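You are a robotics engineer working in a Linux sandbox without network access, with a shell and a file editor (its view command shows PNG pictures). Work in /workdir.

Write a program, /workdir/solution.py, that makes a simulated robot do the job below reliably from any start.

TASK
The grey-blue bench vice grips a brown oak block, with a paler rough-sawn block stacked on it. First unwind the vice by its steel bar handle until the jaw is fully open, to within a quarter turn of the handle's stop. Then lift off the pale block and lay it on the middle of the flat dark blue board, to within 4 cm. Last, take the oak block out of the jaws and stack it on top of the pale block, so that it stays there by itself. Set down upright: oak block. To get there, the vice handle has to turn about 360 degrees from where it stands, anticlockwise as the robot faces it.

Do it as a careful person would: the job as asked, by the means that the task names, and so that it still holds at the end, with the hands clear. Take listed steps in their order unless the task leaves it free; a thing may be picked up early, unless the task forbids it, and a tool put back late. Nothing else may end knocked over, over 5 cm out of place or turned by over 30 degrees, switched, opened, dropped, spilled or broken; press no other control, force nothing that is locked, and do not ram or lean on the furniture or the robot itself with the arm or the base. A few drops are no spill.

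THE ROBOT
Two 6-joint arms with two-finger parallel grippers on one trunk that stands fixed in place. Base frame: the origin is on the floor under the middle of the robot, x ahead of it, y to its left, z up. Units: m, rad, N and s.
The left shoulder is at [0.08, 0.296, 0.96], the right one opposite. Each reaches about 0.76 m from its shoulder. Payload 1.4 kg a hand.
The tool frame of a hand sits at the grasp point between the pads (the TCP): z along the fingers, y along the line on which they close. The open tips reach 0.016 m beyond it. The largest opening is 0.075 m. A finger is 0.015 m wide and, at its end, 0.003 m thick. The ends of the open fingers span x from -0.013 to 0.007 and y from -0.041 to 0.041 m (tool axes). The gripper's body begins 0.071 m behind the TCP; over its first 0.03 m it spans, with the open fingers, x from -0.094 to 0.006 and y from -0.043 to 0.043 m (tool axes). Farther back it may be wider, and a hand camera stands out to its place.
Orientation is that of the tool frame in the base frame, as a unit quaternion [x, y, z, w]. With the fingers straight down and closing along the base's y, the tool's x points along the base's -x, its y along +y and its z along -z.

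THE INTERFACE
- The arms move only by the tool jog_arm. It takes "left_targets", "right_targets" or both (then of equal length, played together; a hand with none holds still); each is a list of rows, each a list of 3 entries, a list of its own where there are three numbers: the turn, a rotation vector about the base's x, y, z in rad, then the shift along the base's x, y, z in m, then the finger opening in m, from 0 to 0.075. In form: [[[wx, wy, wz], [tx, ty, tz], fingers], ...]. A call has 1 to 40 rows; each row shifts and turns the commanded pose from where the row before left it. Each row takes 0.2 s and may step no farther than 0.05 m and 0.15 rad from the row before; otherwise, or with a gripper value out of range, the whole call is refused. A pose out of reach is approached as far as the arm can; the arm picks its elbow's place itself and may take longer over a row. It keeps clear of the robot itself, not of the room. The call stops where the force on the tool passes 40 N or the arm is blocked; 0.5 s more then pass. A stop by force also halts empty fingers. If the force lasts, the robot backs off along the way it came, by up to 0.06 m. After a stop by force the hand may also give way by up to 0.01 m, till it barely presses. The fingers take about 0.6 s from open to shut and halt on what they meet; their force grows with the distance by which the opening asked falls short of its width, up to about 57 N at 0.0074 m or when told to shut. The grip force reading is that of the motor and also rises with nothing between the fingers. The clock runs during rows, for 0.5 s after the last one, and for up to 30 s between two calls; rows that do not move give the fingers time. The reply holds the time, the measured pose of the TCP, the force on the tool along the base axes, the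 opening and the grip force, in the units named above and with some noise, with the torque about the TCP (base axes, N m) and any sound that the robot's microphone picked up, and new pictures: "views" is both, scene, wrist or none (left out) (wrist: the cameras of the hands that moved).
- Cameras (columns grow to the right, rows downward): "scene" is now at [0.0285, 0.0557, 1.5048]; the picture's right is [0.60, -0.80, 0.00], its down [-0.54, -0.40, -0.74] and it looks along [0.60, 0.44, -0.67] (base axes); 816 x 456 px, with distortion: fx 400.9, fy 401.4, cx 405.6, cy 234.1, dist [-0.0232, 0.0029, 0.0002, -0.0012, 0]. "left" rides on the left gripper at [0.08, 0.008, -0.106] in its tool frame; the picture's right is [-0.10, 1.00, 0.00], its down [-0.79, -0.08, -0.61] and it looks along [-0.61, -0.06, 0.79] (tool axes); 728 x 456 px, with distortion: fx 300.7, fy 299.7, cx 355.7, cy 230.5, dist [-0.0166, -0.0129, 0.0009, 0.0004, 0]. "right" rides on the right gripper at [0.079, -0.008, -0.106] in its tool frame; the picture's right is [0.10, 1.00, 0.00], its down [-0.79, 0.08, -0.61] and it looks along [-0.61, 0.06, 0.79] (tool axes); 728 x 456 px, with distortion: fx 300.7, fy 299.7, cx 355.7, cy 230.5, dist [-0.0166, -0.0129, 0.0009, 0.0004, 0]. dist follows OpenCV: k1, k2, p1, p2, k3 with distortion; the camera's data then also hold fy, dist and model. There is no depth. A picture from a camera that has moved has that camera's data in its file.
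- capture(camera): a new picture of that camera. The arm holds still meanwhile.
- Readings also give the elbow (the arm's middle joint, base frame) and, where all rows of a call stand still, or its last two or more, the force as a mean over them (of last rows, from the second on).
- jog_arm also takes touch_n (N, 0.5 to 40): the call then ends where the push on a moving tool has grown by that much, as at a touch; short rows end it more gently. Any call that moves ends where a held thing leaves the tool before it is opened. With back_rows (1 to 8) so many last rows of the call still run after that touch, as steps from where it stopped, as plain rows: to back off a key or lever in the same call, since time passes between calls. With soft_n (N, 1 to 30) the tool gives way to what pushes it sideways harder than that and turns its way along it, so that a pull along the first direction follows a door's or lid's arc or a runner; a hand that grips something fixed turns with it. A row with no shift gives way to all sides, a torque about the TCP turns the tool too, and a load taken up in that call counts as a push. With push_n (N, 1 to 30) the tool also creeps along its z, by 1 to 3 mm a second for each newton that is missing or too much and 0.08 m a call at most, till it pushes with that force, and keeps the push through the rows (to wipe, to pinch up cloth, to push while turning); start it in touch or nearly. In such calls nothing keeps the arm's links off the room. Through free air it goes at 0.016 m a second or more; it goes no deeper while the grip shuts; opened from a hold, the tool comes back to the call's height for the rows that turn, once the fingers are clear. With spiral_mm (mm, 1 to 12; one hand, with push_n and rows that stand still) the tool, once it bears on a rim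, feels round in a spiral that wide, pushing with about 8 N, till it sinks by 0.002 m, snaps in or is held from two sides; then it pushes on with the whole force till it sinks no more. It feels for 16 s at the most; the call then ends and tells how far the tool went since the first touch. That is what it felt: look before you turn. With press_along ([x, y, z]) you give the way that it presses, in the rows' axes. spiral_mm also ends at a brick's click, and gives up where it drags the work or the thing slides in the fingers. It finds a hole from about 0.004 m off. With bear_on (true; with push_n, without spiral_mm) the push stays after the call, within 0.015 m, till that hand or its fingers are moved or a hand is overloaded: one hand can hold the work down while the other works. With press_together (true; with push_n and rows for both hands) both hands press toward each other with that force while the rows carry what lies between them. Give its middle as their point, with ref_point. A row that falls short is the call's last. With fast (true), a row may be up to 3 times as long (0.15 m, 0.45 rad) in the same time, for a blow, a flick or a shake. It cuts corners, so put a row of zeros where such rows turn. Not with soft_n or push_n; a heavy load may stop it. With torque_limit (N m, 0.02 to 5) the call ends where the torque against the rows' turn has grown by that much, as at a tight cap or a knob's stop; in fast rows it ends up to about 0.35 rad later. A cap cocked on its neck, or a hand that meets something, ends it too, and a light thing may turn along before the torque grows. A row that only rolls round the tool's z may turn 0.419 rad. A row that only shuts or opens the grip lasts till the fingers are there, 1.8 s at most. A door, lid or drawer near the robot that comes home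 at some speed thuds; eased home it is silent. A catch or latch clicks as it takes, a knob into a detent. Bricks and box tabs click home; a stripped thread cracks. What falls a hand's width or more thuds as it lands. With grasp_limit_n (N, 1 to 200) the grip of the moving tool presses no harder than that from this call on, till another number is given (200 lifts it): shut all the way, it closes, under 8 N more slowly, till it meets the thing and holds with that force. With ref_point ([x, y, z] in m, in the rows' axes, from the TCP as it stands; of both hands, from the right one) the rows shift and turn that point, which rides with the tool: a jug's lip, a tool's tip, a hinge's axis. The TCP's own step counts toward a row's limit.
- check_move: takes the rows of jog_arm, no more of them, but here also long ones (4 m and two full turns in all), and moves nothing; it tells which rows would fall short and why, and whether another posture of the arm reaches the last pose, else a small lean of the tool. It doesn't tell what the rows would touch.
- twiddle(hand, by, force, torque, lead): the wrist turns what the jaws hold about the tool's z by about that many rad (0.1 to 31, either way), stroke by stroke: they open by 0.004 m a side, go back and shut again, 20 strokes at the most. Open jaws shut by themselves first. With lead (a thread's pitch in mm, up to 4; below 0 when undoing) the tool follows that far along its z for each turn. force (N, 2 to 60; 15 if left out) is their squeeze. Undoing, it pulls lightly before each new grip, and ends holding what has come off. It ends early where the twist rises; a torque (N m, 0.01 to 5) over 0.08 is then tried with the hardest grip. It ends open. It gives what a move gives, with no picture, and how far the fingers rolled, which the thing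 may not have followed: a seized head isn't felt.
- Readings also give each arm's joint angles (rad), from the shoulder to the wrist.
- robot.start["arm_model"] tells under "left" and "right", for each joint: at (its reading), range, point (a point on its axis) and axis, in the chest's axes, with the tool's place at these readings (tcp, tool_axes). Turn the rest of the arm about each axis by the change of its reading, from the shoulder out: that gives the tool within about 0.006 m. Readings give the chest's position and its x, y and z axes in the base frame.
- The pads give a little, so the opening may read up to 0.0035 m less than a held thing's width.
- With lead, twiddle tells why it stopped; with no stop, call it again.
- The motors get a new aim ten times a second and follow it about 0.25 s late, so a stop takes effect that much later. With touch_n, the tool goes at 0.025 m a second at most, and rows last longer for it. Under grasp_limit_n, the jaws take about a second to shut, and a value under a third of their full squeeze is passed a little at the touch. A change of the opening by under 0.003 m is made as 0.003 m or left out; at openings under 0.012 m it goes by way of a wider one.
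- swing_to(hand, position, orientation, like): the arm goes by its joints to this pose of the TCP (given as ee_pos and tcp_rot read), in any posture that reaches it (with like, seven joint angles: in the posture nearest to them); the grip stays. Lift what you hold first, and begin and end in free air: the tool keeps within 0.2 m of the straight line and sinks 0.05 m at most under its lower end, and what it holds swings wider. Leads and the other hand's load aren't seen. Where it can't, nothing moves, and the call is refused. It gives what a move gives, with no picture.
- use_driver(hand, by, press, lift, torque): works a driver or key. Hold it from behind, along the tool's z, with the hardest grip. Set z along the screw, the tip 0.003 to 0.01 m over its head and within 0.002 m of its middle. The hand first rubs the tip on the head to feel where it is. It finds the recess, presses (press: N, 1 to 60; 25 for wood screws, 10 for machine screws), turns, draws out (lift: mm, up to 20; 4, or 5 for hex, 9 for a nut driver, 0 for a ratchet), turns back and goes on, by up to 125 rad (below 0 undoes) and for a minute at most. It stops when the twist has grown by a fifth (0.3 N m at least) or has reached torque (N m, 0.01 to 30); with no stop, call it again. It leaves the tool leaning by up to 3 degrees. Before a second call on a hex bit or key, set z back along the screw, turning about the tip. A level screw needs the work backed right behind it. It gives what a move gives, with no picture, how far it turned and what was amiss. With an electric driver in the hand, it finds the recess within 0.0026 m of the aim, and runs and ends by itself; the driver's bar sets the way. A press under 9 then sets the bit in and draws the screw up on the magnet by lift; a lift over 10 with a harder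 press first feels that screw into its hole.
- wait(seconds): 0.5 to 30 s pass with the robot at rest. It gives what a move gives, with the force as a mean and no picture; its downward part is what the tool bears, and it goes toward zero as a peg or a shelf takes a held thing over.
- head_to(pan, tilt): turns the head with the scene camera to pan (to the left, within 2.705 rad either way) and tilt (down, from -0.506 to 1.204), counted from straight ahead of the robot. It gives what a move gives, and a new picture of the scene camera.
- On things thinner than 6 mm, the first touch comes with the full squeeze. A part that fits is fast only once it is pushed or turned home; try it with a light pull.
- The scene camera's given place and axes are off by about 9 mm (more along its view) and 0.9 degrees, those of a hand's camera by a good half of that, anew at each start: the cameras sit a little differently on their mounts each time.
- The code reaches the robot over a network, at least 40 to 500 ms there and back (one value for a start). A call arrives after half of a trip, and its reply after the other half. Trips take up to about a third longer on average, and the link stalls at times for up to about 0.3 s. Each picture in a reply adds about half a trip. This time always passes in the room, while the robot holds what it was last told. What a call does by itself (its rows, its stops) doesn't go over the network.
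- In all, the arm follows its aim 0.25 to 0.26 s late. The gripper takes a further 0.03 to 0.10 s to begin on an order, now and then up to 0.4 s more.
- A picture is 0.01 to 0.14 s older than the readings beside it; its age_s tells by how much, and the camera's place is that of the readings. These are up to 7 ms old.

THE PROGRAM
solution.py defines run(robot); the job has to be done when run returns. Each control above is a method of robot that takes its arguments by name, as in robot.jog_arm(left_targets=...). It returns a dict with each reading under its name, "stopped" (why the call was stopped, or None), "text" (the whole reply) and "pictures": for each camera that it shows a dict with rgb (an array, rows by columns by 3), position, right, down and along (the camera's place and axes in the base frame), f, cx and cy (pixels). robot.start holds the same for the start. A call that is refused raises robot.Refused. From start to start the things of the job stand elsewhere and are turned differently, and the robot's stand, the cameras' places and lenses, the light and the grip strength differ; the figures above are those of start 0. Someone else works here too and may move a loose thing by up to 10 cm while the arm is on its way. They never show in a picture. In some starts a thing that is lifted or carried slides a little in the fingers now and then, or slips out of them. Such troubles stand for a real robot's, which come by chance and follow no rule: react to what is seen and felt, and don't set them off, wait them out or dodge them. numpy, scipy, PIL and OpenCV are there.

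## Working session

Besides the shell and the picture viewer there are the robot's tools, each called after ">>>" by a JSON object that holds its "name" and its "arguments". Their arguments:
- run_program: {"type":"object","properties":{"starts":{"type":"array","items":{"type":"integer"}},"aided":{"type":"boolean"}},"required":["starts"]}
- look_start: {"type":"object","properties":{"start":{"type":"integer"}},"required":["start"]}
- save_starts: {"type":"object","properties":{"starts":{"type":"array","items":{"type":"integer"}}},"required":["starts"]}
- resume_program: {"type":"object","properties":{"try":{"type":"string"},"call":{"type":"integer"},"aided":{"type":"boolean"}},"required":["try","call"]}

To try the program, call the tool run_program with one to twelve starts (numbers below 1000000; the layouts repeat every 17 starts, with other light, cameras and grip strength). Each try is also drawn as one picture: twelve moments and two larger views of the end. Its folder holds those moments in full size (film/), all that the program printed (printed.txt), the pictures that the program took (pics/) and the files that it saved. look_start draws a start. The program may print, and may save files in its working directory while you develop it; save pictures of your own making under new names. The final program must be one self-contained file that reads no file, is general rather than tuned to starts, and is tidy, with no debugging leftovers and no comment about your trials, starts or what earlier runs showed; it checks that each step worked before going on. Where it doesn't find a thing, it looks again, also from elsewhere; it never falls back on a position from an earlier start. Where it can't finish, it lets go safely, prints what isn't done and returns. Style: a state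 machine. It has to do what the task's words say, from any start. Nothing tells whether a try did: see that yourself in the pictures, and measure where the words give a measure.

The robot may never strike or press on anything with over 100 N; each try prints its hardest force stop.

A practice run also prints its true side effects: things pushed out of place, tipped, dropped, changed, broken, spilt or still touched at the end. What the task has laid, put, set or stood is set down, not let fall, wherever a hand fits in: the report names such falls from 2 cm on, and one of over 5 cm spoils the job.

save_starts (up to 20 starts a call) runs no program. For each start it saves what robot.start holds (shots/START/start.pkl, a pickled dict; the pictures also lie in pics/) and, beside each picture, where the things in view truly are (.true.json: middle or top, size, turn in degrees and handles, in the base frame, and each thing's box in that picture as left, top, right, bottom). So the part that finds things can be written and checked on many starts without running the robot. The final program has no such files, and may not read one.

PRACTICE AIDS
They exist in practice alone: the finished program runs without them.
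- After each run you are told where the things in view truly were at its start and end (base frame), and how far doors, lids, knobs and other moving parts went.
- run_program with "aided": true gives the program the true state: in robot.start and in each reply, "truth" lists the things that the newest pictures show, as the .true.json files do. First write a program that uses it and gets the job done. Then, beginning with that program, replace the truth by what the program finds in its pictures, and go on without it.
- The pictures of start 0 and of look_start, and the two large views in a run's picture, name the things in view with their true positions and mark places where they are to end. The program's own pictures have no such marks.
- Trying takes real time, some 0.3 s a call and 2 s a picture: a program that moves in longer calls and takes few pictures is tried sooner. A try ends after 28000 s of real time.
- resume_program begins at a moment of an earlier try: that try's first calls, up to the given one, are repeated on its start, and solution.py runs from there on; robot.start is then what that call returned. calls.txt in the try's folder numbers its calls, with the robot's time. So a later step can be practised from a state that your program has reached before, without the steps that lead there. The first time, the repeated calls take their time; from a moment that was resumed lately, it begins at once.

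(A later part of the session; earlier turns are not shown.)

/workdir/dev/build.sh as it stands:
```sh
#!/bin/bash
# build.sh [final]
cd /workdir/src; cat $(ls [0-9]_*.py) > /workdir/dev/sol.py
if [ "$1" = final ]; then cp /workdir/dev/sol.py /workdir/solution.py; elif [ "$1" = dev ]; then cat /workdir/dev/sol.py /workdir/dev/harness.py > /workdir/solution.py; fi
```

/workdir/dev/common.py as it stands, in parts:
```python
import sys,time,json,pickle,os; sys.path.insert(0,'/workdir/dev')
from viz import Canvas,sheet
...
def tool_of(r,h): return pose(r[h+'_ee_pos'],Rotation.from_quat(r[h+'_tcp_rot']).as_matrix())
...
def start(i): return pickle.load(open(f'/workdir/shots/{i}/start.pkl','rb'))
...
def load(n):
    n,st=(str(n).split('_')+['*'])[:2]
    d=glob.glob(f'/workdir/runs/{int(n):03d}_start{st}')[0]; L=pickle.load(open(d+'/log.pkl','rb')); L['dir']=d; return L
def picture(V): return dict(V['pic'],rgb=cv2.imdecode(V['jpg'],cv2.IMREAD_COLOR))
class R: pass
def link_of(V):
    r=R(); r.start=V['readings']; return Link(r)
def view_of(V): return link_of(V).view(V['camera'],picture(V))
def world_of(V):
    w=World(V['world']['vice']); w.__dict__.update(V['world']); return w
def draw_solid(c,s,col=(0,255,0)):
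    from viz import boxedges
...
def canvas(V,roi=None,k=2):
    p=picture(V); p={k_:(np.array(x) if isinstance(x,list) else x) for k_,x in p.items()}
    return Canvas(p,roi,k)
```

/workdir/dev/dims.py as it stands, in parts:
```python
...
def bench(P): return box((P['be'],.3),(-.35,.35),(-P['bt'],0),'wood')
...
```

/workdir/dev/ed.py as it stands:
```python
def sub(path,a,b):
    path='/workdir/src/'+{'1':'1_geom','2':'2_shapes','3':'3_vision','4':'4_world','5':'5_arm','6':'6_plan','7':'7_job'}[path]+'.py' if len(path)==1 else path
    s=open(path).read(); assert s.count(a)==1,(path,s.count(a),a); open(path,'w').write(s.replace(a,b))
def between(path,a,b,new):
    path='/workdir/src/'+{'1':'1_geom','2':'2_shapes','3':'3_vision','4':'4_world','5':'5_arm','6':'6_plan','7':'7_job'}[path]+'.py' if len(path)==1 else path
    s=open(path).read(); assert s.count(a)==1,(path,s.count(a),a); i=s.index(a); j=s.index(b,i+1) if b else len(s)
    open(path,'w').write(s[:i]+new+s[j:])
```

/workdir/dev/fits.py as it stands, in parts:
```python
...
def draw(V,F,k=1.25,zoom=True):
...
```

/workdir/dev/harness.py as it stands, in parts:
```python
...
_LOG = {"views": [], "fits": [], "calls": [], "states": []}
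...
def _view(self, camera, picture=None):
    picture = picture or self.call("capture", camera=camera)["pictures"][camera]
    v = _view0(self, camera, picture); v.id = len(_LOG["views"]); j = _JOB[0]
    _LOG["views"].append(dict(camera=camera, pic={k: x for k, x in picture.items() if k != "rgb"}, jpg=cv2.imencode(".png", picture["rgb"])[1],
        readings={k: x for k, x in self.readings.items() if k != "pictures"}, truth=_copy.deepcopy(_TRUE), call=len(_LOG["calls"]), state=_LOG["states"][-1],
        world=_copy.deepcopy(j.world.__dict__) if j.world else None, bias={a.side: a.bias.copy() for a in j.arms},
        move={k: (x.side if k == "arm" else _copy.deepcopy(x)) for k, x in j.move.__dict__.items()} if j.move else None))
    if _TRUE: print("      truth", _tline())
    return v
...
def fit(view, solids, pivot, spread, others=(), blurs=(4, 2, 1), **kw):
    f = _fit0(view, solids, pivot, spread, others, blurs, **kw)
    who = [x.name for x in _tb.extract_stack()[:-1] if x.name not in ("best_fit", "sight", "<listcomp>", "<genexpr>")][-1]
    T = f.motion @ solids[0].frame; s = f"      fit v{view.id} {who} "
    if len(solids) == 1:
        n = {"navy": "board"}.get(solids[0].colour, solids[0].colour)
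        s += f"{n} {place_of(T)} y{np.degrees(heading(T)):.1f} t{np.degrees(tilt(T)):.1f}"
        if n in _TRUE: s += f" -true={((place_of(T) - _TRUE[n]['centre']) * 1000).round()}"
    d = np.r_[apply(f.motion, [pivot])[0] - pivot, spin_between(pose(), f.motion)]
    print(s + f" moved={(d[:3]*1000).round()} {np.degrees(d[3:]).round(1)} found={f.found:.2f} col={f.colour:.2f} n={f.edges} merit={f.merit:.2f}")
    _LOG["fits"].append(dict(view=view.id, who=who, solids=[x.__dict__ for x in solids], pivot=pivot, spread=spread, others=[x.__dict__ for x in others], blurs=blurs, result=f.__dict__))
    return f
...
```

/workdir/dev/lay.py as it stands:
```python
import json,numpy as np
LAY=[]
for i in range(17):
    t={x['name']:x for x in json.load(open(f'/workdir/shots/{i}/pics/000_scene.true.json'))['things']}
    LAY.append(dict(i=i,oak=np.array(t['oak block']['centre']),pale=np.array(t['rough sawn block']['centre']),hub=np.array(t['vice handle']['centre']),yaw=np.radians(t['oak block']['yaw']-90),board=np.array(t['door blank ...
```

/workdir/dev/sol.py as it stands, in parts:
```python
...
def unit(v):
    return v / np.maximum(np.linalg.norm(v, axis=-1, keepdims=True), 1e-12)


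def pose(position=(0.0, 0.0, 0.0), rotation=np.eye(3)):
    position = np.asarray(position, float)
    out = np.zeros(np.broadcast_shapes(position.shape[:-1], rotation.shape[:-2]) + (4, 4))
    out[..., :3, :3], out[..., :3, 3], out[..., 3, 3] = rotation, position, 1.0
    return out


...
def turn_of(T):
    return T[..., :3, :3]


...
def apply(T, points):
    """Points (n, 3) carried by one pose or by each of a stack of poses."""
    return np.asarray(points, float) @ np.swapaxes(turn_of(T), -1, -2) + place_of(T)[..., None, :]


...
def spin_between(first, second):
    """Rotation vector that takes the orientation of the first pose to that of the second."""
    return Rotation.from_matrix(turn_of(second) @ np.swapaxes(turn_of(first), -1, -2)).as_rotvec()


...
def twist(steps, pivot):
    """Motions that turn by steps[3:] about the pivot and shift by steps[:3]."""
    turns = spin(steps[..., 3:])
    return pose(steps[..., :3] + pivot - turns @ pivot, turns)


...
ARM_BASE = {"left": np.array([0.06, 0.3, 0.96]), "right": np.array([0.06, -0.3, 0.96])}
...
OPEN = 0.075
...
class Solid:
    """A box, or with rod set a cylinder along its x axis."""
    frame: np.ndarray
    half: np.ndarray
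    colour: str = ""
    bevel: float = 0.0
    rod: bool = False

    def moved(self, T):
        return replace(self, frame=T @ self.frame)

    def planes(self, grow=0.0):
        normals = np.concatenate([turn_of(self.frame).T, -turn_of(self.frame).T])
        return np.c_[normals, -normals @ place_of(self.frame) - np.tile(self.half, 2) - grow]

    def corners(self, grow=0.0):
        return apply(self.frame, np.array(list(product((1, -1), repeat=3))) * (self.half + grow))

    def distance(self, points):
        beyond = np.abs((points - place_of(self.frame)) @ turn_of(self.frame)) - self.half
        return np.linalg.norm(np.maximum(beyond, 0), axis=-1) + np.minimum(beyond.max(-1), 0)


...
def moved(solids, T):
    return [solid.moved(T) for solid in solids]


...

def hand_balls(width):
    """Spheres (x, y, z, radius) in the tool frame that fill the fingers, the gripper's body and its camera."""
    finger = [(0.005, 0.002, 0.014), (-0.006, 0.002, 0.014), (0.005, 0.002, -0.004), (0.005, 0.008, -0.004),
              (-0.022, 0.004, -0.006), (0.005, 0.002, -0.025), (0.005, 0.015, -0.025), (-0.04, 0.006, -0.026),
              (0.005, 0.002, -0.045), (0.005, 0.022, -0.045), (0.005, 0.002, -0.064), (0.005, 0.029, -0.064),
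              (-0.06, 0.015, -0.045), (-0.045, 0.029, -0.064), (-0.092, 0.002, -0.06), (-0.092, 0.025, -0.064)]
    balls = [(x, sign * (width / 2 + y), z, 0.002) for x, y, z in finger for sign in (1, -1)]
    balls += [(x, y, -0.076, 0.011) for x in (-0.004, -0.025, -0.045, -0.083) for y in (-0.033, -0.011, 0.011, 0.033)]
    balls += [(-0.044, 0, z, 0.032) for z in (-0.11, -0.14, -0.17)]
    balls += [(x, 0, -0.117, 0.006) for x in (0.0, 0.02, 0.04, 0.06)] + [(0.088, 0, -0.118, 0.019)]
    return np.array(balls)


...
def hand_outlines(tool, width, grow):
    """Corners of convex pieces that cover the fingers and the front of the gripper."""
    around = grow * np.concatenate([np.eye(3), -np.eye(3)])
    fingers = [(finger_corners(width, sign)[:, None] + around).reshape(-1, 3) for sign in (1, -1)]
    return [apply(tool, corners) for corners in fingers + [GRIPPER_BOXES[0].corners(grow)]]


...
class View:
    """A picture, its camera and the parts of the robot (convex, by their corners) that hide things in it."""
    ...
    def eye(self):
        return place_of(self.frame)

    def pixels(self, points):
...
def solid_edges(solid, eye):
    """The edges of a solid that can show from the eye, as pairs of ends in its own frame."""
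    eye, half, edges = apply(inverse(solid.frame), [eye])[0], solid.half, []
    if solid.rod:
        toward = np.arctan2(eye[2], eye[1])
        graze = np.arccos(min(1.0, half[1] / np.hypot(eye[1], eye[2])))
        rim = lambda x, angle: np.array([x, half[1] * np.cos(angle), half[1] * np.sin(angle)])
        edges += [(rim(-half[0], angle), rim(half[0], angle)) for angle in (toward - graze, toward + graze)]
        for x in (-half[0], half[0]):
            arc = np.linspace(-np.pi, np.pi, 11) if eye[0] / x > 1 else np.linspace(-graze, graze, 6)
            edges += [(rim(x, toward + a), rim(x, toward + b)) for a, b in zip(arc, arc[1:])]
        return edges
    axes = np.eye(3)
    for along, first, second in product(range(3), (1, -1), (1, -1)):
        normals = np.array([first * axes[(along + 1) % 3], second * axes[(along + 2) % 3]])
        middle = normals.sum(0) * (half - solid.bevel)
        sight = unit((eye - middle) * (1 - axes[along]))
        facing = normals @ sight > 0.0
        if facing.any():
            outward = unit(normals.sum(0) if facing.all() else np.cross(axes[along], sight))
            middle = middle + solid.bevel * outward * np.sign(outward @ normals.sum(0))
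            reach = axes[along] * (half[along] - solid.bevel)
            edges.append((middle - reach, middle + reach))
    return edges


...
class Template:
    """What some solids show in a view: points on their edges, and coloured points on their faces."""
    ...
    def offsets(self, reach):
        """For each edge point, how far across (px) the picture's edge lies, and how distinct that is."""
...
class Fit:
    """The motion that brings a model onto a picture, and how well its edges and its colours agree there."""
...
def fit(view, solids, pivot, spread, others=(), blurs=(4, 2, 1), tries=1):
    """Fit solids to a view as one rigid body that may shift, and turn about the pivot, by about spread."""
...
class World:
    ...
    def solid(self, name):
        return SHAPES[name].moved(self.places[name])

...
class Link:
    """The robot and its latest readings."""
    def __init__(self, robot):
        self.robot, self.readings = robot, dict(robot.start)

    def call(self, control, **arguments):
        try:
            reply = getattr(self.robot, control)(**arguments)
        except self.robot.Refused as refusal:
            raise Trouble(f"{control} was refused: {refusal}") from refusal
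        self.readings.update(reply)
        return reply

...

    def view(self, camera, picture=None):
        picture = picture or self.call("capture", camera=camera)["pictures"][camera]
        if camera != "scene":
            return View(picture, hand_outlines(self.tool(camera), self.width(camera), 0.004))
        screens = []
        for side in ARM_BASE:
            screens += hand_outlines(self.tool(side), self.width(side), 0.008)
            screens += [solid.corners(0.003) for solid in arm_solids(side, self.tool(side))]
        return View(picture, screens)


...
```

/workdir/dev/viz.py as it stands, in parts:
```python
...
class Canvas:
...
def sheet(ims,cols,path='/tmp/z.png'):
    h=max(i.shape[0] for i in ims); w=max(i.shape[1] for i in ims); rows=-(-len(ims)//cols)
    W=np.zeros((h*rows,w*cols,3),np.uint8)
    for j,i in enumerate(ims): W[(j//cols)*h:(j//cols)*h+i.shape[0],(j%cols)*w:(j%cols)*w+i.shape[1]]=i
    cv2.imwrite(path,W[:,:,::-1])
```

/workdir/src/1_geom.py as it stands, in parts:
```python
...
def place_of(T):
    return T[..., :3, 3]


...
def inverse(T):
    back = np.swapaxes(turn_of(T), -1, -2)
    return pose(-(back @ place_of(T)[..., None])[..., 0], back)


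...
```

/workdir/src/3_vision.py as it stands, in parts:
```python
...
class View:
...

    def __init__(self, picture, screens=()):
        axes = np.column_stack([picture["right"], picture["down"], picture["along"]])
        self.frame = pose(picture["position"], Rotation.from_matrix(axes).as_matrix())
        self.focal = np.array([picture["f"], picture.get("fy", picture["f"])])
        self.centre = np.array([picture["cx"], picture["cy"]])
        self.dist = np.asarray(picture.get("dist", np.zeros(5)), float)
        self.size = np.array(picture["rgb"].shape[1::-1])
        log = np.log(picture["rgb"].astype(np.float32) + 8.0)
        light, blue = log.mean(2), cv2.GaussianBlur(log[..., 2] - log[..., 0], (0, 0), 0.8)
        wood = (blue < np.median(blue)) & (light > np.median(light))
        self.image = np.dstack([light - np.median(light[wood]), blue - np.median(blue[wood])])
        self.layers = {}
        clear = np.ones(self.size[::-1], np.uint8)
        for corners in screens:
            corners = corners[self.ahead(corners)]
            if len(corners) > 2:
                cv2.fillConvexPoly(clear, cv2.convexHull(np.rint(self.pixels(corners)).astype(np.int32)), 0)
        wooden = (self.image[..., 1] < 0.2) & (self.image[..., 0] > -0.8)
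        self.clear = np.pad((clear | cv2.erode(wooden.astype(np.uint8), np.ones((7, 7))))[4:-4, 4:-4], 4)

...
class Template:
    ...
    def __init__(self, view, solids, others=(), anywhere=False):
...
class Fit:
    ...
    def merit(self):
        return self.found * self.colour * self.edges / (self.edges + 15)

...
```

View /tmp/z.png

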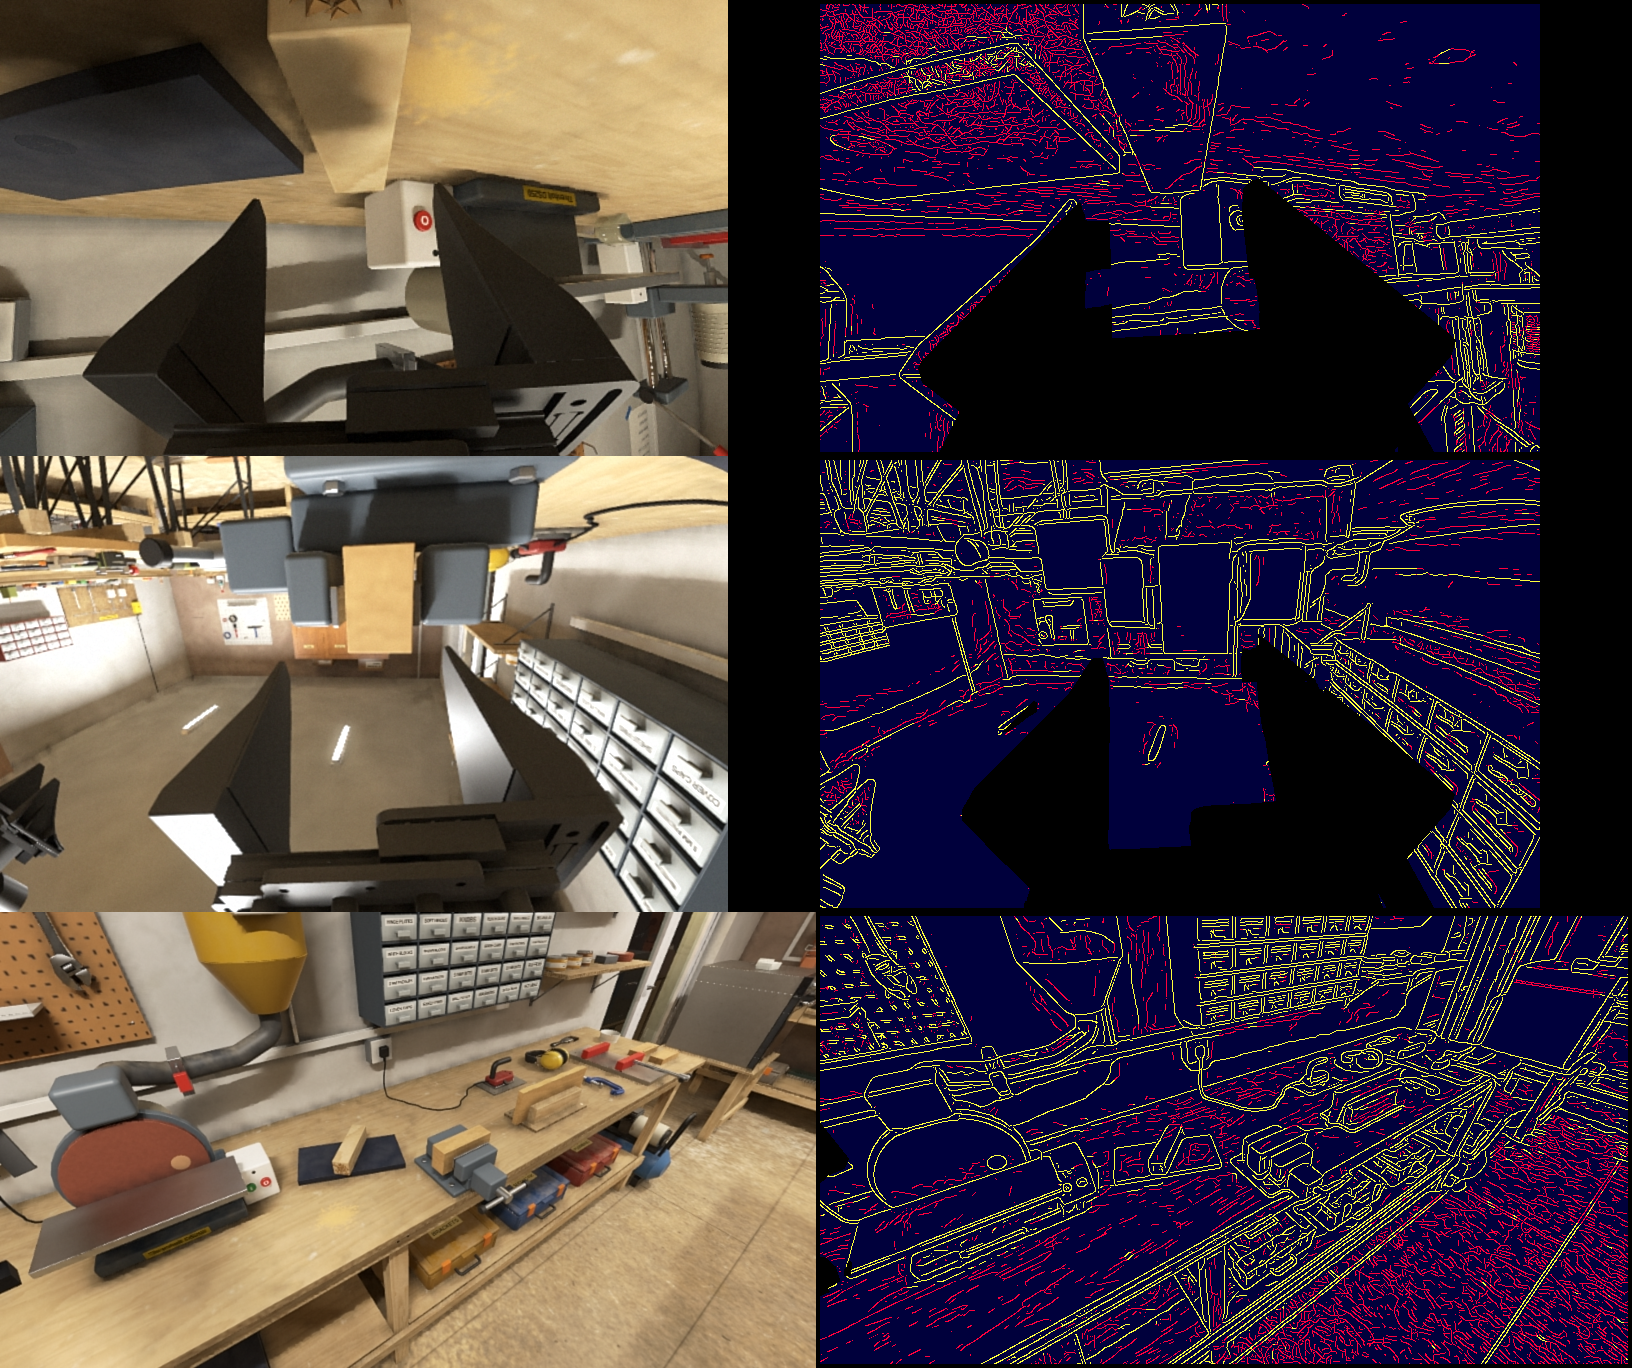

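```bash
cd /workdir && cat > /tmp/e.py <<'E'
import sys; sys.path.insert(0,'/workdir/dev')
from ed import *
sub('2','''    """A box, or with rod set a cylinder along its x axis."""''','''    """A box; with rod set, a cylinder along its x axis; with a wire, just the outline through those points."""''')
sub('2','''    rod: bool = False
''','''    rod: bool = False
    wire: tuple = ()
''')
sub('2','''def hand_balls(width):''','''FINGER_WIRE = np.array([(-0.04, 0.0, -0.026), (-0.008, 0.0, 0.013), (0.005, 0.0, 0.016), (0.005, 0.003, 0.016),
                        (0.005, 0.007, -0.008), (0.005, 0.026, -0.05), (0.005, 0.029, -0.062)])


def finger_wires(width):
    """The outlines of the two fingers, as the hand's own camera sees them."""
    wires = [(FINGER_WIRE + (0, width / 2, 0)) * (1, sign, 1) for sign in (1, -1)]
    return [Solid(pose(), np.zeros(3), "black", wire=tuple(wire)) for wire in wires]


def hand_balls(width):''')
sub('3','''    if solid.rod:
        toward''','''    if solid.wire:
        return list(zip(solid.wire, solid.wire[1:]))
    if solid.rod:
        toward''')
sub('3','''    if solid.rod:
        return np.linspace''','''    if solid.wire:
        return 0.7 * np.array(solid.wire) + 0.3 * np.mean(solid.wire, 0)
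    if solid.rod:
        return np.linspace''')
E
python /tmp/e.py && bash dev/build.sh && cat > dev/wire.py <<'E'
import sys; sys.path.insert(0,'/workdir/dev')
from common import *
import sol
data=[]
for i in range(20):
    s=start(i)
    for side in ('left','right'):
        T=tool_of(s,side); v=View(s['pictures'][side]); t=time.time()
        f=fit(v,moved(finger_wires(.075),T),v.eye,[.006]*3+[.01]*3,(),(12,6,3),3)
        v.layers.clear(); v.__dict__.pop('distances'); v.__dict__.pop('likeness')
        data.append([i,side,T,v,f])
print(time.time()-t,[round(d[4].found,2) for d in data])
free=[(0,0),(1,0),(1,2),(2,2),(3,1),(4,1),(4,2),(5,1),(5,2),(6,1)]
sp=np.diag([.005]*3+[.008]*3)
def pts(W,n):
    return np.concatenate([(a+(np.arange(k)[:,None]+.5)/k*(b-a)+(0,.0375,0))*(1,sg,1) for sg in (1,-1) for a,b,k in zip(W,W[1:],n)])
n=[24,6,2,12,24,8]
X=[np.linalg.solve(sp,np.r_[apply(d[4].motion,[d[3].eye])[0]-d[3].eye,spin_between(pose(),d[4].motion)]) for d in data]
W=sol.FINGER_WIRE.copy()
for it,reach in enumerate((6,5,4,4,3,3,2.5,2.5,2,2,2,2)):
    N=len(free)+6*len(data); H=np.zeros((N,N)); g=np.zeros(N); fo=[]
    for j,(i,side,T,v,f) in enumerate(data):
        P=lambda W,x: v.pixels(apply(twist(sp@x,v.eye)@T,pts(W,n)))
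        u=P(W,X[j]); t=Template.__new__(Template); t.view=v; t.points=apply(twist(sp@X[j],v.eye)@T,pts(W,n))
        D=np.concatenate([np.tile((b-a)*(1,sg,1),(k,1)) for sg in (1,-1) for a,b,k in zip(W,W[1:],n)])
        t.along=unit(v.pixels(t.points+.01*D@turn_of(T).T)-u); t.across=t.along[:,::-1]*(1,-1)
        off,w=t.offsets(reach); J=np.zeros((len(u),N))
        for k,(a,b) in enumerate(free):
            W2=W.copy(); W2[a,b]+=1e-4; J[:,k]=((P(W2,X[j])-u)*t.across).sum(1)/1e-4*.003
        for k in range(6): J[:,len(free)+6*j+k]=((P(W,X[j]+.01*np.eye(6)[k])-u)*t.across).sum(1)/.01
        tr=.5*w/(1+(off/(.5*reach))**2)**2; H+=J.T*tr@J; g+=J.T*tr@off; fo.append(np.mean(w*(abs(off)<1.2)))
    H+=np.eye(N); g[len(free):]-=np.concatenate(X); d=np.linalg.solve(H,g)
    for k,(a,b) in enumerate(free): W[a,b]+=d[k]*.003
    X=[x+d[len(free)+6*j:][:6] for j,x in enumerate(X)]
print(np.round(W,4).tolist()); print(np.round(fo,2))
E=np.array([np.r_[turn_of(d[3].frame).T@(sp@x)[:3]*1000,np.degrees(turn_of(d[3].frame).T@(sp@x)[3:])] for d,x in zip(data,X)])
print('mean',E.mean(0),'sd',E.std(0),'max',abs(E).max(0))
E
python dev/wire.py
```

```text
0.499096155166626 [0.8, 0.8, 0.82, 0.79, 0.78, 0.81, 0.79, 0.78, 0.76, 0.72, 0.71, 0.68, 0.76, 0.75, 0.73, 0.7, 0.7, 0.78, 0.73, 0.8, 0.81, 0.78, 0.69, 0.75, 0.74, 0.79, 0.75, 0.79, 0.74, 0.8, 0.84, 0.8, 0.66, 0.83, 0.72, 0.8, 0.71, 0.74, 0.78, 0.78]
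[[-0.038, 0.0, -0.026], [-0.0075, 0.0, 0.0155], [0.005, 0.0, 0.016], [0.005, 0.0026, 0.016], [0.005, 0.0074, -0.0106], [0.005, 0.025, -0.0527], [0.005, 0.025, -0.062]]
[0.91 0.88 0.92 0.86 0.92 0.91 0.92 0.9  0.91 0.94 0.91 0.83 0.94 0.89 0.87 0.92 0.87 0.89 0.89 0.91 0.92 0.89 0.92 0.87 0.86 0.88 0.92 0.88 0.9  0.88 0.91 0.9  0.91 0.91 0.92 0.91 0.92 0.91 0.93
 0.9 ]
mean [ 1.001 -1.066 -3.208 -0.009 -0.069 -0.067] sd [3.252 3.264 6.513 0.235 0.17  0.296] max [ 6.779  7.671 21.442  0.493  0.392  0.644]
```

```bash
cd /workdir && cat > /tmp/e.py <<'E'
import sys; sys.path.insert(0,'/workdir/dev')
from ed import *
between('2','FINGER_WIRE = ','def finger_wires','''FINGER_WIRE = np.array([(-0.038, 0.0, -0.026), (-0.0075, 0.0, 0.0155), (0.005, 0.0, 0.016), (0.005, 0.0026, 0.016),
                        (0.005, 0.0074, -0.0106), (0.005, 0.025, -0.0527), (0.005, 0.025, -0.062)])


''')
E
python /tmp/e.py && bash dev/build.sh && cat > /tmp/h.py <<'E'
import sys; sys.path.insert(0,'/workdir/dev')
from common import *
for run in ('7_1','7_3','7_14','7_7'):
    L=load(run); s=start(int(run[2:]))
    items=[('start',side,s['pictures'][side],tool_of(s,side),.075) for side in ('left','right')]
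    items+=[(f"{i}{V['state'][:3]}",V['camera'],picture(V),tool_of(V['readings'],V['camera']),V['readings'][V['camera']+'_width']) for i,V in enumerate(L['views'][:24]) if V['camera']!='scene']
    for n,side,p,T,w in sorted(items,key=lambda x:x[1]):
        v=View(p); W=finger_wires(w)
        if w<.06: W=[replace(x,wire=x.wire[2:]) for x in W]
        f=fit(v,moved(W,T),v.eye,[.006]*3+[.006]*3,(),(12,6,3),3)
        tip=apply(inverse(T)@f.motion@T,[(0,0,.016)])[0]-(0,0,.016)
        print(run,n,side,w,f'{f.found:.2f} {f.colour:.2f}',(tip*1000).round(1),'cam',(turn_of(v.frame).T@turn_of(T)@tip*1000).round(1),(place_of(inverse(T)@v.frame)*1000).round(1))
E
python /tmp/h.py
```

```text
7_1 start left 0.075 0.94 0.67 [-7.2 -5.4  1.2] cam [-4.7  5.3  5.6] [  79.7    7.2 -106.3]
7_1 14PIC left 0.0751 0.95 0.25 [-7.2 -4.9  0.7] cam [-4.2  5.6  5.2] [  80.     7.6 -106.7]
7_1 15CAR left 0.0446 0.50 0.03 [-6.9 -4.8  0.3] cam [-4.1  5.6  4.7] [  79.5    7.3 -106.6]
7_1 17PLA left 0.0446 0.45 0.01 [-7.7 -5.4  3.5] cam [-4.6  4.3  7.8] [  79.8    7.3 -106.5]
7_1 19PLA left 0.0446 0.47 0.01 [-7.9 -5.1  3.4] cam [-4.3  4.5  7.8] [  79.7    7.6 -106.6]
7_1 23PIC left 0.0745 0.95 0.16 [-7.2 -5.8  1.2] cam [-5.   5.4  5.7] [  79.4    6.9 -106.1]
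7_1 start right 0.075 0.88 0.71 [ 8.3  5.4 -1.3] cam [ 6.1 -5.4 -5.7] [  80.3   -8.3 -106.7]
7_1 2UNW right 0.0751 0.95 0.18 [ 7.5  5.7 -1.6] cam [ 6.4 -4.5 -5.5] [  79.8   -7.9 -106.8]
7_1 3UNW right 0.0751 0.86 0.36 [ 7.4  5.9 -2.1] cam [ 6.6 -4.1 -5.8] [  79.6   -7.3 -107. ]
7_1 4UNW right 0.0749 0.89 0.31 [ 7.8  6.  -2.2] cam [ 6.8 -4.3 -6.1] [  79.8   -7.5 -107.1]
7_1 7PIC right 0.0745 0.91 0.21 [ 7.8  5.7 -1.4] cam [ 6.4 -4.9 -5.5] [  79.9   -7.6 -106.6]
7_1 8CAR right 0.0448 0.82 0.07 [ 7.   6.  -1.5] cam [ 6.7 -4.2 -5.1] [  79.4   -7.1 -106.7]
7_1 10PLA right 0.0448 0.78 0.08 [ 6.7  6.2 -0.9] cam [ 6.8 -4.3 -4.5] [  79.2   -7.3 -106.6]
7_3 start left 0.075 0.93 0.62 [ 4.6 -2.4 -1.4] cam [-2.8 -2.6 -3.8] [  80.5    8.2 -106.1]
7_3 14PIC left 0.0749 0.93 0.14 [ 3.7 -1.8 -1.9] cam [-2.2 -1.6 -3.6] [  79.6    8.1 -106.4]
7_3 15CAR left 0.0448 0.59 0.00 [ 3.5 -2.1 -0.4] cam [-2.4 -2.3 -2.4] [  80.1    8.5 -106.5]
7_3 17PLA left 0.0448 0.58 0.00 [-4.   0.5  6.2] cam [ 0.9 -0.7  7.3] [  79.9    7.8 -106.7]
7_3 21PIC left 0.0749 0.94 0.06 [ 3.8 -3.  -1.6] cam [-3.4 -1.7 -3.4] [  79.9    7.5 -106.9]
7_3 22CAR left 0.0448 0.86 0.02 [ 3.7 -1.7 -1.7] cam [-2.  -1.8 -3.5] [  79.9    8.3 -106.8]
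7_3 start right 0.075 0.90 0.74 [1.4 6.  0.3] cam [ 6.2 -0.8 -0.3] [  80.    -6.9 -107. ]
7_3 2UNW right 0.0749 0.88 0.18 [1.6 6.1 1.3] cam [ 6.2 -1.6  0.4] [  79.9   -7.2 -105.7]
7_3 3UNW right 0.0745 0.82 0.38 [1.8 6.1 1.3] cam [ 6.3 -1.7  0.3] [  80.2   -7.1 -106. ]
7_3 4UNW right 0.0749 0.89 0.31 [1.7 6.1 0.9] cam [ 6.2 -1.4  0. ] [  79.8   -7.4 -106.1]
7_3 7PIC right 0.0749 0.90 0.43 [0.7 6.3 1.3] cam [ 6.3 -0.8  1. ] [  79.    -7.2 -105.8]
7_3 8CAR right 0.0445 0.77 0.04 [1.3 6.4 0.6] cam [ 6.5 -0.8  0.1] [  79.4   -6.9 -106.1]
7_3 10PLA right 0.0445 0.79 0.04 [0.7 6.2 0.7] cam [ 6.3 -0.5  0.5] [  78.9   -7.1 -106.3]
7_14 start left 0.075 0.88 0.70 [ 6.6  2.9 -8.2] cam [  2.3  -0.4 -10.7] [  79.9    7.9 -106.2]
7_14 7PIC left 0.075 0.80 0.23 [ 6.6  3.1 -9.2] cam [  2.5   0.1 -11.5] [  79.6    8.3 -106.7]
7_14 8CAR left 0.0448 0.65 0.24 [-10.6  -9.6   3.1] cam [-8.5  7.2  9.5] [  79.8    8.  -106.2]
7_14 10PLA left 0.0448 0.71 0.06 [ 6.3  3.5 -8.1] cam [  2.8  -0.2 -10.4] [  79.7    8.3 -106.2]
7_14 14PIC left 0.0746 0.89 0.11 [ 6.5  3.3 -8.9] cam [  2.6   0.1 -11.2] [  79.7    8.4 -106.4]
7_14 15CAR left 0.0446 0.39 0.20 [ -8.1 -11.3  -7.6] cam [-10.4  11.9  -0.4] [  79.6    8.2 -106.6]
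7_14 17PLA left 0.0446 0.48 0.15 [-14.7 -13.1   5.5] cam [-11.7   9.2  14. ] [  79.7    7.9 -106.4]
7_14 21PIC left 0.0746 0.93 0.14 [ 6.9  2.8 -8.6] cam [  2.1  -0.3 -11.2] [  80.1    7.7 -106.6]
7_14 22CAR left 0.0448 0.88 0.03 [ 5.1  2.9 -4.3] cam [ 2.4 -1.6 -6.7] [  79.9    7.9 -106.7]
7_14 start right 0.075 0.88 0.71 [ 0.6  0.2 -4.7] cam [ 0.3  2.4 -4.1] [  79.2   -6.8 -106.6]
7_14 2UNW right 0.075 0.91 0.24 [ 1.3 -0.3 -4.2] cam [-0.2  1.5 -4.1] [  80.    -7.5 -106. ]
7_14 3UNW right 0.0743 0.89 0.42 [ 1.1 -0.6 -3.7] cam [-0.5  1.3 -3.6] [  79.8   -7.5 -105.7]
7_14 4UNW right 0.075 0.88 0.33 [ 1.2 -0.4 -4.5] cam [-0.3  1.8 -4.3] [  79.9   -7.2 -106.3]
7_7 start left 0.075 0.88 0.68 [-6.9  0.4 10.5] cam [ 1.  -1.  12.5] [  77.8    7.4 -104.4]
7_7 7PIC left 0.0752 0.93 0.20 [-6.7 -0.1 10.8] cam [ 0.5 -1.4 12.6] [  78.3    6.8 -104.5]
7_7 8CAR left 0.0448 0.45 0.23 [-12.5  11.9  -5.9] cam [13.1 12.5  2.3] [  78.     7.4 -104.1]
7_7 10PLA left 0.0448 0.44 0.17 [-12.6  11.   -3.4] cam [12.1 11.2  4.4] [  78.1    7.2 -103.8]
7_7 14PIC left 0.0744 0.92 0.11 [-6.1  0.8 10. ] cam [ 1.4 -1.3 11.6] [  78.3    8.3 -104.2]
7_7 17PIC left 0.0744 0.94 0.10 [-6.4  1.   9.9] cam [ 1.6 -1.1 11.7] [  78.     8.  -104.5]
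7_7 20PIC left 0.0744 0.94 0.10 [-6.2  0.7 10.3] cam [ 1.3 -1.4 11.9] [  78.3    8.  -104. ]
7_7 23PIC left 0.0744 0.93 0.11 [-6.4  0.8 10.1] cam [ 1.5 -1.2 11.8] [  78.2    8.  -104.1]
7_7 start right 0.075 0.92 0.58 [-4.4  4.6 -5.8] cam [ 4.2  7.3 -1.6] [  79.5   -8.6 -106.4]
7_7 2UNW right 0.0752 0.96 0.18 [-5.1  5.4 -6.1] cam [ 4.9  8.1 -1.4] [  78.7   -7.2 -106.8]
7_7 3UNW right 0.0748 0.95 0.40 [-5.   5.4 -5.6] cam [ 4.9  7.8 -1. ] [  78.9   -7.6 -106.4]
7_7 4UNW right 0.0752 0.94 0.39 [-5.5  5.7 -5.5] cam [ 5.2  8.1 -0.6] [  78.5   -7.2 -106.7]
```

```bash
cd /workdir && cat > /tmp/e.py <<'E'
import sys; sys.path.insert(0,'/workdir/dev')
from ed import *
sub('3','''    def __init__(self, picture, screens=()):
        axes = np.column_stack([picture["right"], picture["down"], picture["along"]])
        self.frame = pose(picture["position"], Rotation.from_matrix(axes).as_matrix())
''','''    def __init__(self, picture, screens=(), correction=pose()):
        axes = np.column_stack([picture["right"], picture["down"], picture["along"]])
        self.frame = correction @ pose(picture["position"], Rotation.from_matrix(axes).as_matrix())
''')
sub('3','return self.found * self.colour * self.edges / (self.edges + 15)','return self.found * (0.3 + 0.7 * self.colour) * self.edges / (self.edges + 15)')
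sub('5','''        self.robot, self.readings = robot, dict(robot.start)
''','''        self.robot, self.readings = robot, dict(robot.start)
        self.fingers = {side: Fit(pose()) for side in ARM_BASE}
''')
between('5','    def view(self, camera','        screens = []','''    def find_fingers(self, side, picture):
        """A hand's camera sits a little off its given place; where it sees the open fingers tells by how much."""
        view, tool = View(picture), self.tool(side)
        wires = moved(finger_wires(self.width(side)), tool)
        seen = fit(view, wires, view.eye, np.full(6, 0.006), blurs=(12, 6, 3), tries=4)
        if seen.found > max(0.6, self.fingers[side].found):
            self.fingers[side] = replace(seen, motion=inverse(tool) @ seen.motion @ tool)

    def view(self, camera, picture=None):
        picture = picture or self.call("capture", camera=camera)["pictures"][camera]
        if camera != "scene":
            tool, width = self.tool(camera), self.width(camera)
            if self.fingers[camera].found < 0.85 and width > OPEN - 0.005:
                self.find_fingers(camera, picture)
            correction = tool @ inverse(tool @ self.fingers[camera].motion)
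            return View(picture, hand_outlines(tool, width, 0.0015), correction)
''')
sub('/workdir/dev/common.py','''def view_of(V): return link_of(V).view(V['camera'],picture(V))''','''def view_of(V):
    k=link_of(V)
    if V.get('fingers'): k.fingers={s:Fit(**dict(f,found=1.)) for s,f in V['fingers'].items()}
    return k.view(V['camera'],picture(V))''')
sub('/workdir/dev/common.py',"L['dir']=d; return L","""L['dir']=d
    if 'fingers' not in L['views'][0]:
        if not os.path.exists(d+'/fingers.pkl'):
            r=R(); r.start=start(int(d.split('start')[-1])); k=Link(r)
            for s in ARM_BASE: k.find_fingers(s,r.start['pictures'][s])
            pickle.dump({s:f.__dict__ for s,f in k.fingers.items()},open(d+'/fingers.pkl','wb'))
        for V in L['views']: V['fingers']=pickle.load(open(d+'/fingers.pkl','rb'))
    return L""")
sub('/workdir/dev/common.py',"""    return Canvas(p,roi,k)""","""    if V['camera']!='scene':
        F=view_of(V).frame; p.update(position=F[:3,3],right=F[:3,0],down=F[:3,1],along=F[:3,2])
    return Canvas(p,roi,k)""")
sub('/workdir/dev/harness.py',"dict(camera=camera, pic=","dict(camera=camera, fingers={s: f.__dict__ for s, f in self.fingers.items()}, pic=")
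sub('/workdir/dev/harness.py',"s = f\"      fit v{view.id} {who} \"","view.id = getattr(view, 'id', len(_LOG['views'])); s = f\"      fit v{view.id} {who} \"")
E
python /tmp/e.py && bash dev/build.sh && cat > dev/bench_make.py <<'E'
import sys; sys.path.insert(0,'/workdir/dev')
from common import *
from fits import draw
CASES={'6':[2,6,10,12,16],'7_1':[3,7,14,23],'7_3':[4,7,14,21],'7_6':[2],'7_7':[7,14,17,32],'7_14':[2,7,14,21],'7_15':[7,14,20,27,33]}
out=[]; ims=[]
for run,vs in CASES.items():
    L=load(run)
    for i in vs:
        V=L['views'][i]; v=view_of(V); F=[f for f in L['fits'] if f['view']==i][0]; S=[Solid(**s) for s in F['solids']]; t=time.time()
        f=fit(v,S,F['pivot'],[.01]*3+[.05]*3,(),(8,4,2),16)
        d=np.r_[apply(f.motion,[F['pivot']])[0]-F['pivot'],spin_between(pose(),f.motion)]
        print(run,i,f"old {F['result']['found']:.2f} new {f.found:.2f} c={f.colour:.2f} n={f.edges}",(d[:3]*1000).round(),np.degrees(d[3:]).round(1),f'{time.time()-t:.1f}s',flush=True)
        out.append((run,i,f.motion,f.found)); im=draw(V,dict(F,result=f.__dict__,who=run),k=.62); ims.append(im[:200])
pickle.dump(out,open('/workdir/dev/bench.pkl','wb')); sheet(ims,4)
E
python dev/bench_make.py
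```

```text
6 2 old 0.69 new 0.69 c=0.82 n=774 [ 1. -0. -1.] [-1.1 -0.9  0.3] 2.6s
6 6 old 0.55 new 0.66 c=0.65 n=433 [-3.  7.  1.] [-0.7  1.   1.1] 2.5s
6 10 old 0.36 new 0.57 c=0.61 n=405 [14. -9. -9.] [ 1.8  0.4 -1.1] 2.7s
6 12 old 0.52 new 0.94 c=0.54 n=404 [-6. -8. -6.] [ 1.6  0.2 -1.3] 2.5s
6 16 old 0.57 new 0.56 c=0.53 n=832 [ -0.  -7. -10.] [ 1.3 -2.5 -0.3] 2.6s
7_1 3 old 0.65 new 0.66 c=0.87 n=769 [ 4. -6. -5.] [ 0.1  0.1 -0.3] 2.5s
7_1 7 old 0.68 new 0.70 c=0.55 n=381 [ 6. -4. -0.] [-0.6  1.6 -0.7] 2.3s
7_1 14 old 0.78 new 0.78 c=0.65 n=571 [ 2. -4.  8.] [-1.2 -4.   2.1] 2.5s
7_1 23 old 0.62 new 0.63 c=0.53 n=680 [-4. -7. -1.] [-1.9  3.6 -0.8] 2.6s
7_3 4 old 0.49 new 0.58 c=0.74 n=767 [ 2.  0. -5.] [ 0.2 -0.1  0.3] 2.5s
7_3 7 old 0.57 new 0.69 c=0.79 n=280 [-7.  1. -2.] [-1.9  2.  -1.1] 2.4s
7_3 14 old 0.68 new 0.70 c=0.54 n=959 [ -1. -15. -14.] [ 1.8  1.9 -2.4] 2.6s
7_3 21 old 0.52 new 0.57 c=0.62 n=564 [ 5. -6.  2.] [-1.3 -3.1 -1.7] 2.4s
7_6 2 old 0.60 new 0.67 c=0.81 n=756 [-8.  0.  9.] [-2.6 -1.  -2.3] 2.5s
7_7 7 old 0.63 new 0.63 c=0.72 n=497 [ -9.   4. -11.] [-2.6  1.5 -0.8] 2.4s
7_7 14 old 0.60 new 0.61 c=0.53 n=575 [ -4. -19.   8.] [-1.5 -3.   0.3] 2.5s
7_7 17 old 0.49 new 0.60 c=0.54 n=640 [-11.  10.   4.] [ 0.9  0.9 -0. ] 2.7s
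7_7 32 old 0.43 new 0.58 c=0.49 n=642 [-11.  13.   5.] [1.2 0.9 1. ] 2.7s
7_14 2 old 0.61 new 0.67 c=0.71 n=667 [-21.  17.   6.] [2.7 1.5 1. ] 2.7s
7_14 7 old 0.56 new 0.63 c=0.59 n=445 [ 7. -4.  1.] [ 1.8 -1.5 -1. ] 2.6s
7_14 14 old 0.62 new 0.67 c=0.41 n=807 [ 9.  5. -1.] [1.  0.3 0.3] 2.8s
7_14 21 old 0.57 new 0.62 c=0.52 n=693 [11.  1. -6.] [-0.   0.2 -1. ] 2.6s
7_15 7 old 0.66 new 0.71 c=0.36 n=396 [ 5. -4.  1.] [-0.3 -0.4 -0.1] 2.3s
7_15 14 old 0.50 new 0.62 c=0.71 n=631 [ -1. -21.   8.] [ 1.2 -4.3 -2. ] 2.5s
7_15 20 old 0.44 new 0.58 c=0.66 n=634 [  4. -18.   8.] [ 1.4 -3.9 -3.1] 2.4s
7_15 27 old 0.49 new 0.56 c=0.53 n=525 [ 7. -8.  1.] [ 0.9 -2.5  1.8] 2.4s
7_15 33 old 0.46 new 0.61 c=0.48 n=539 [-6.  0. -7.] [-2.  -2.1  1. ] 2.4s
```

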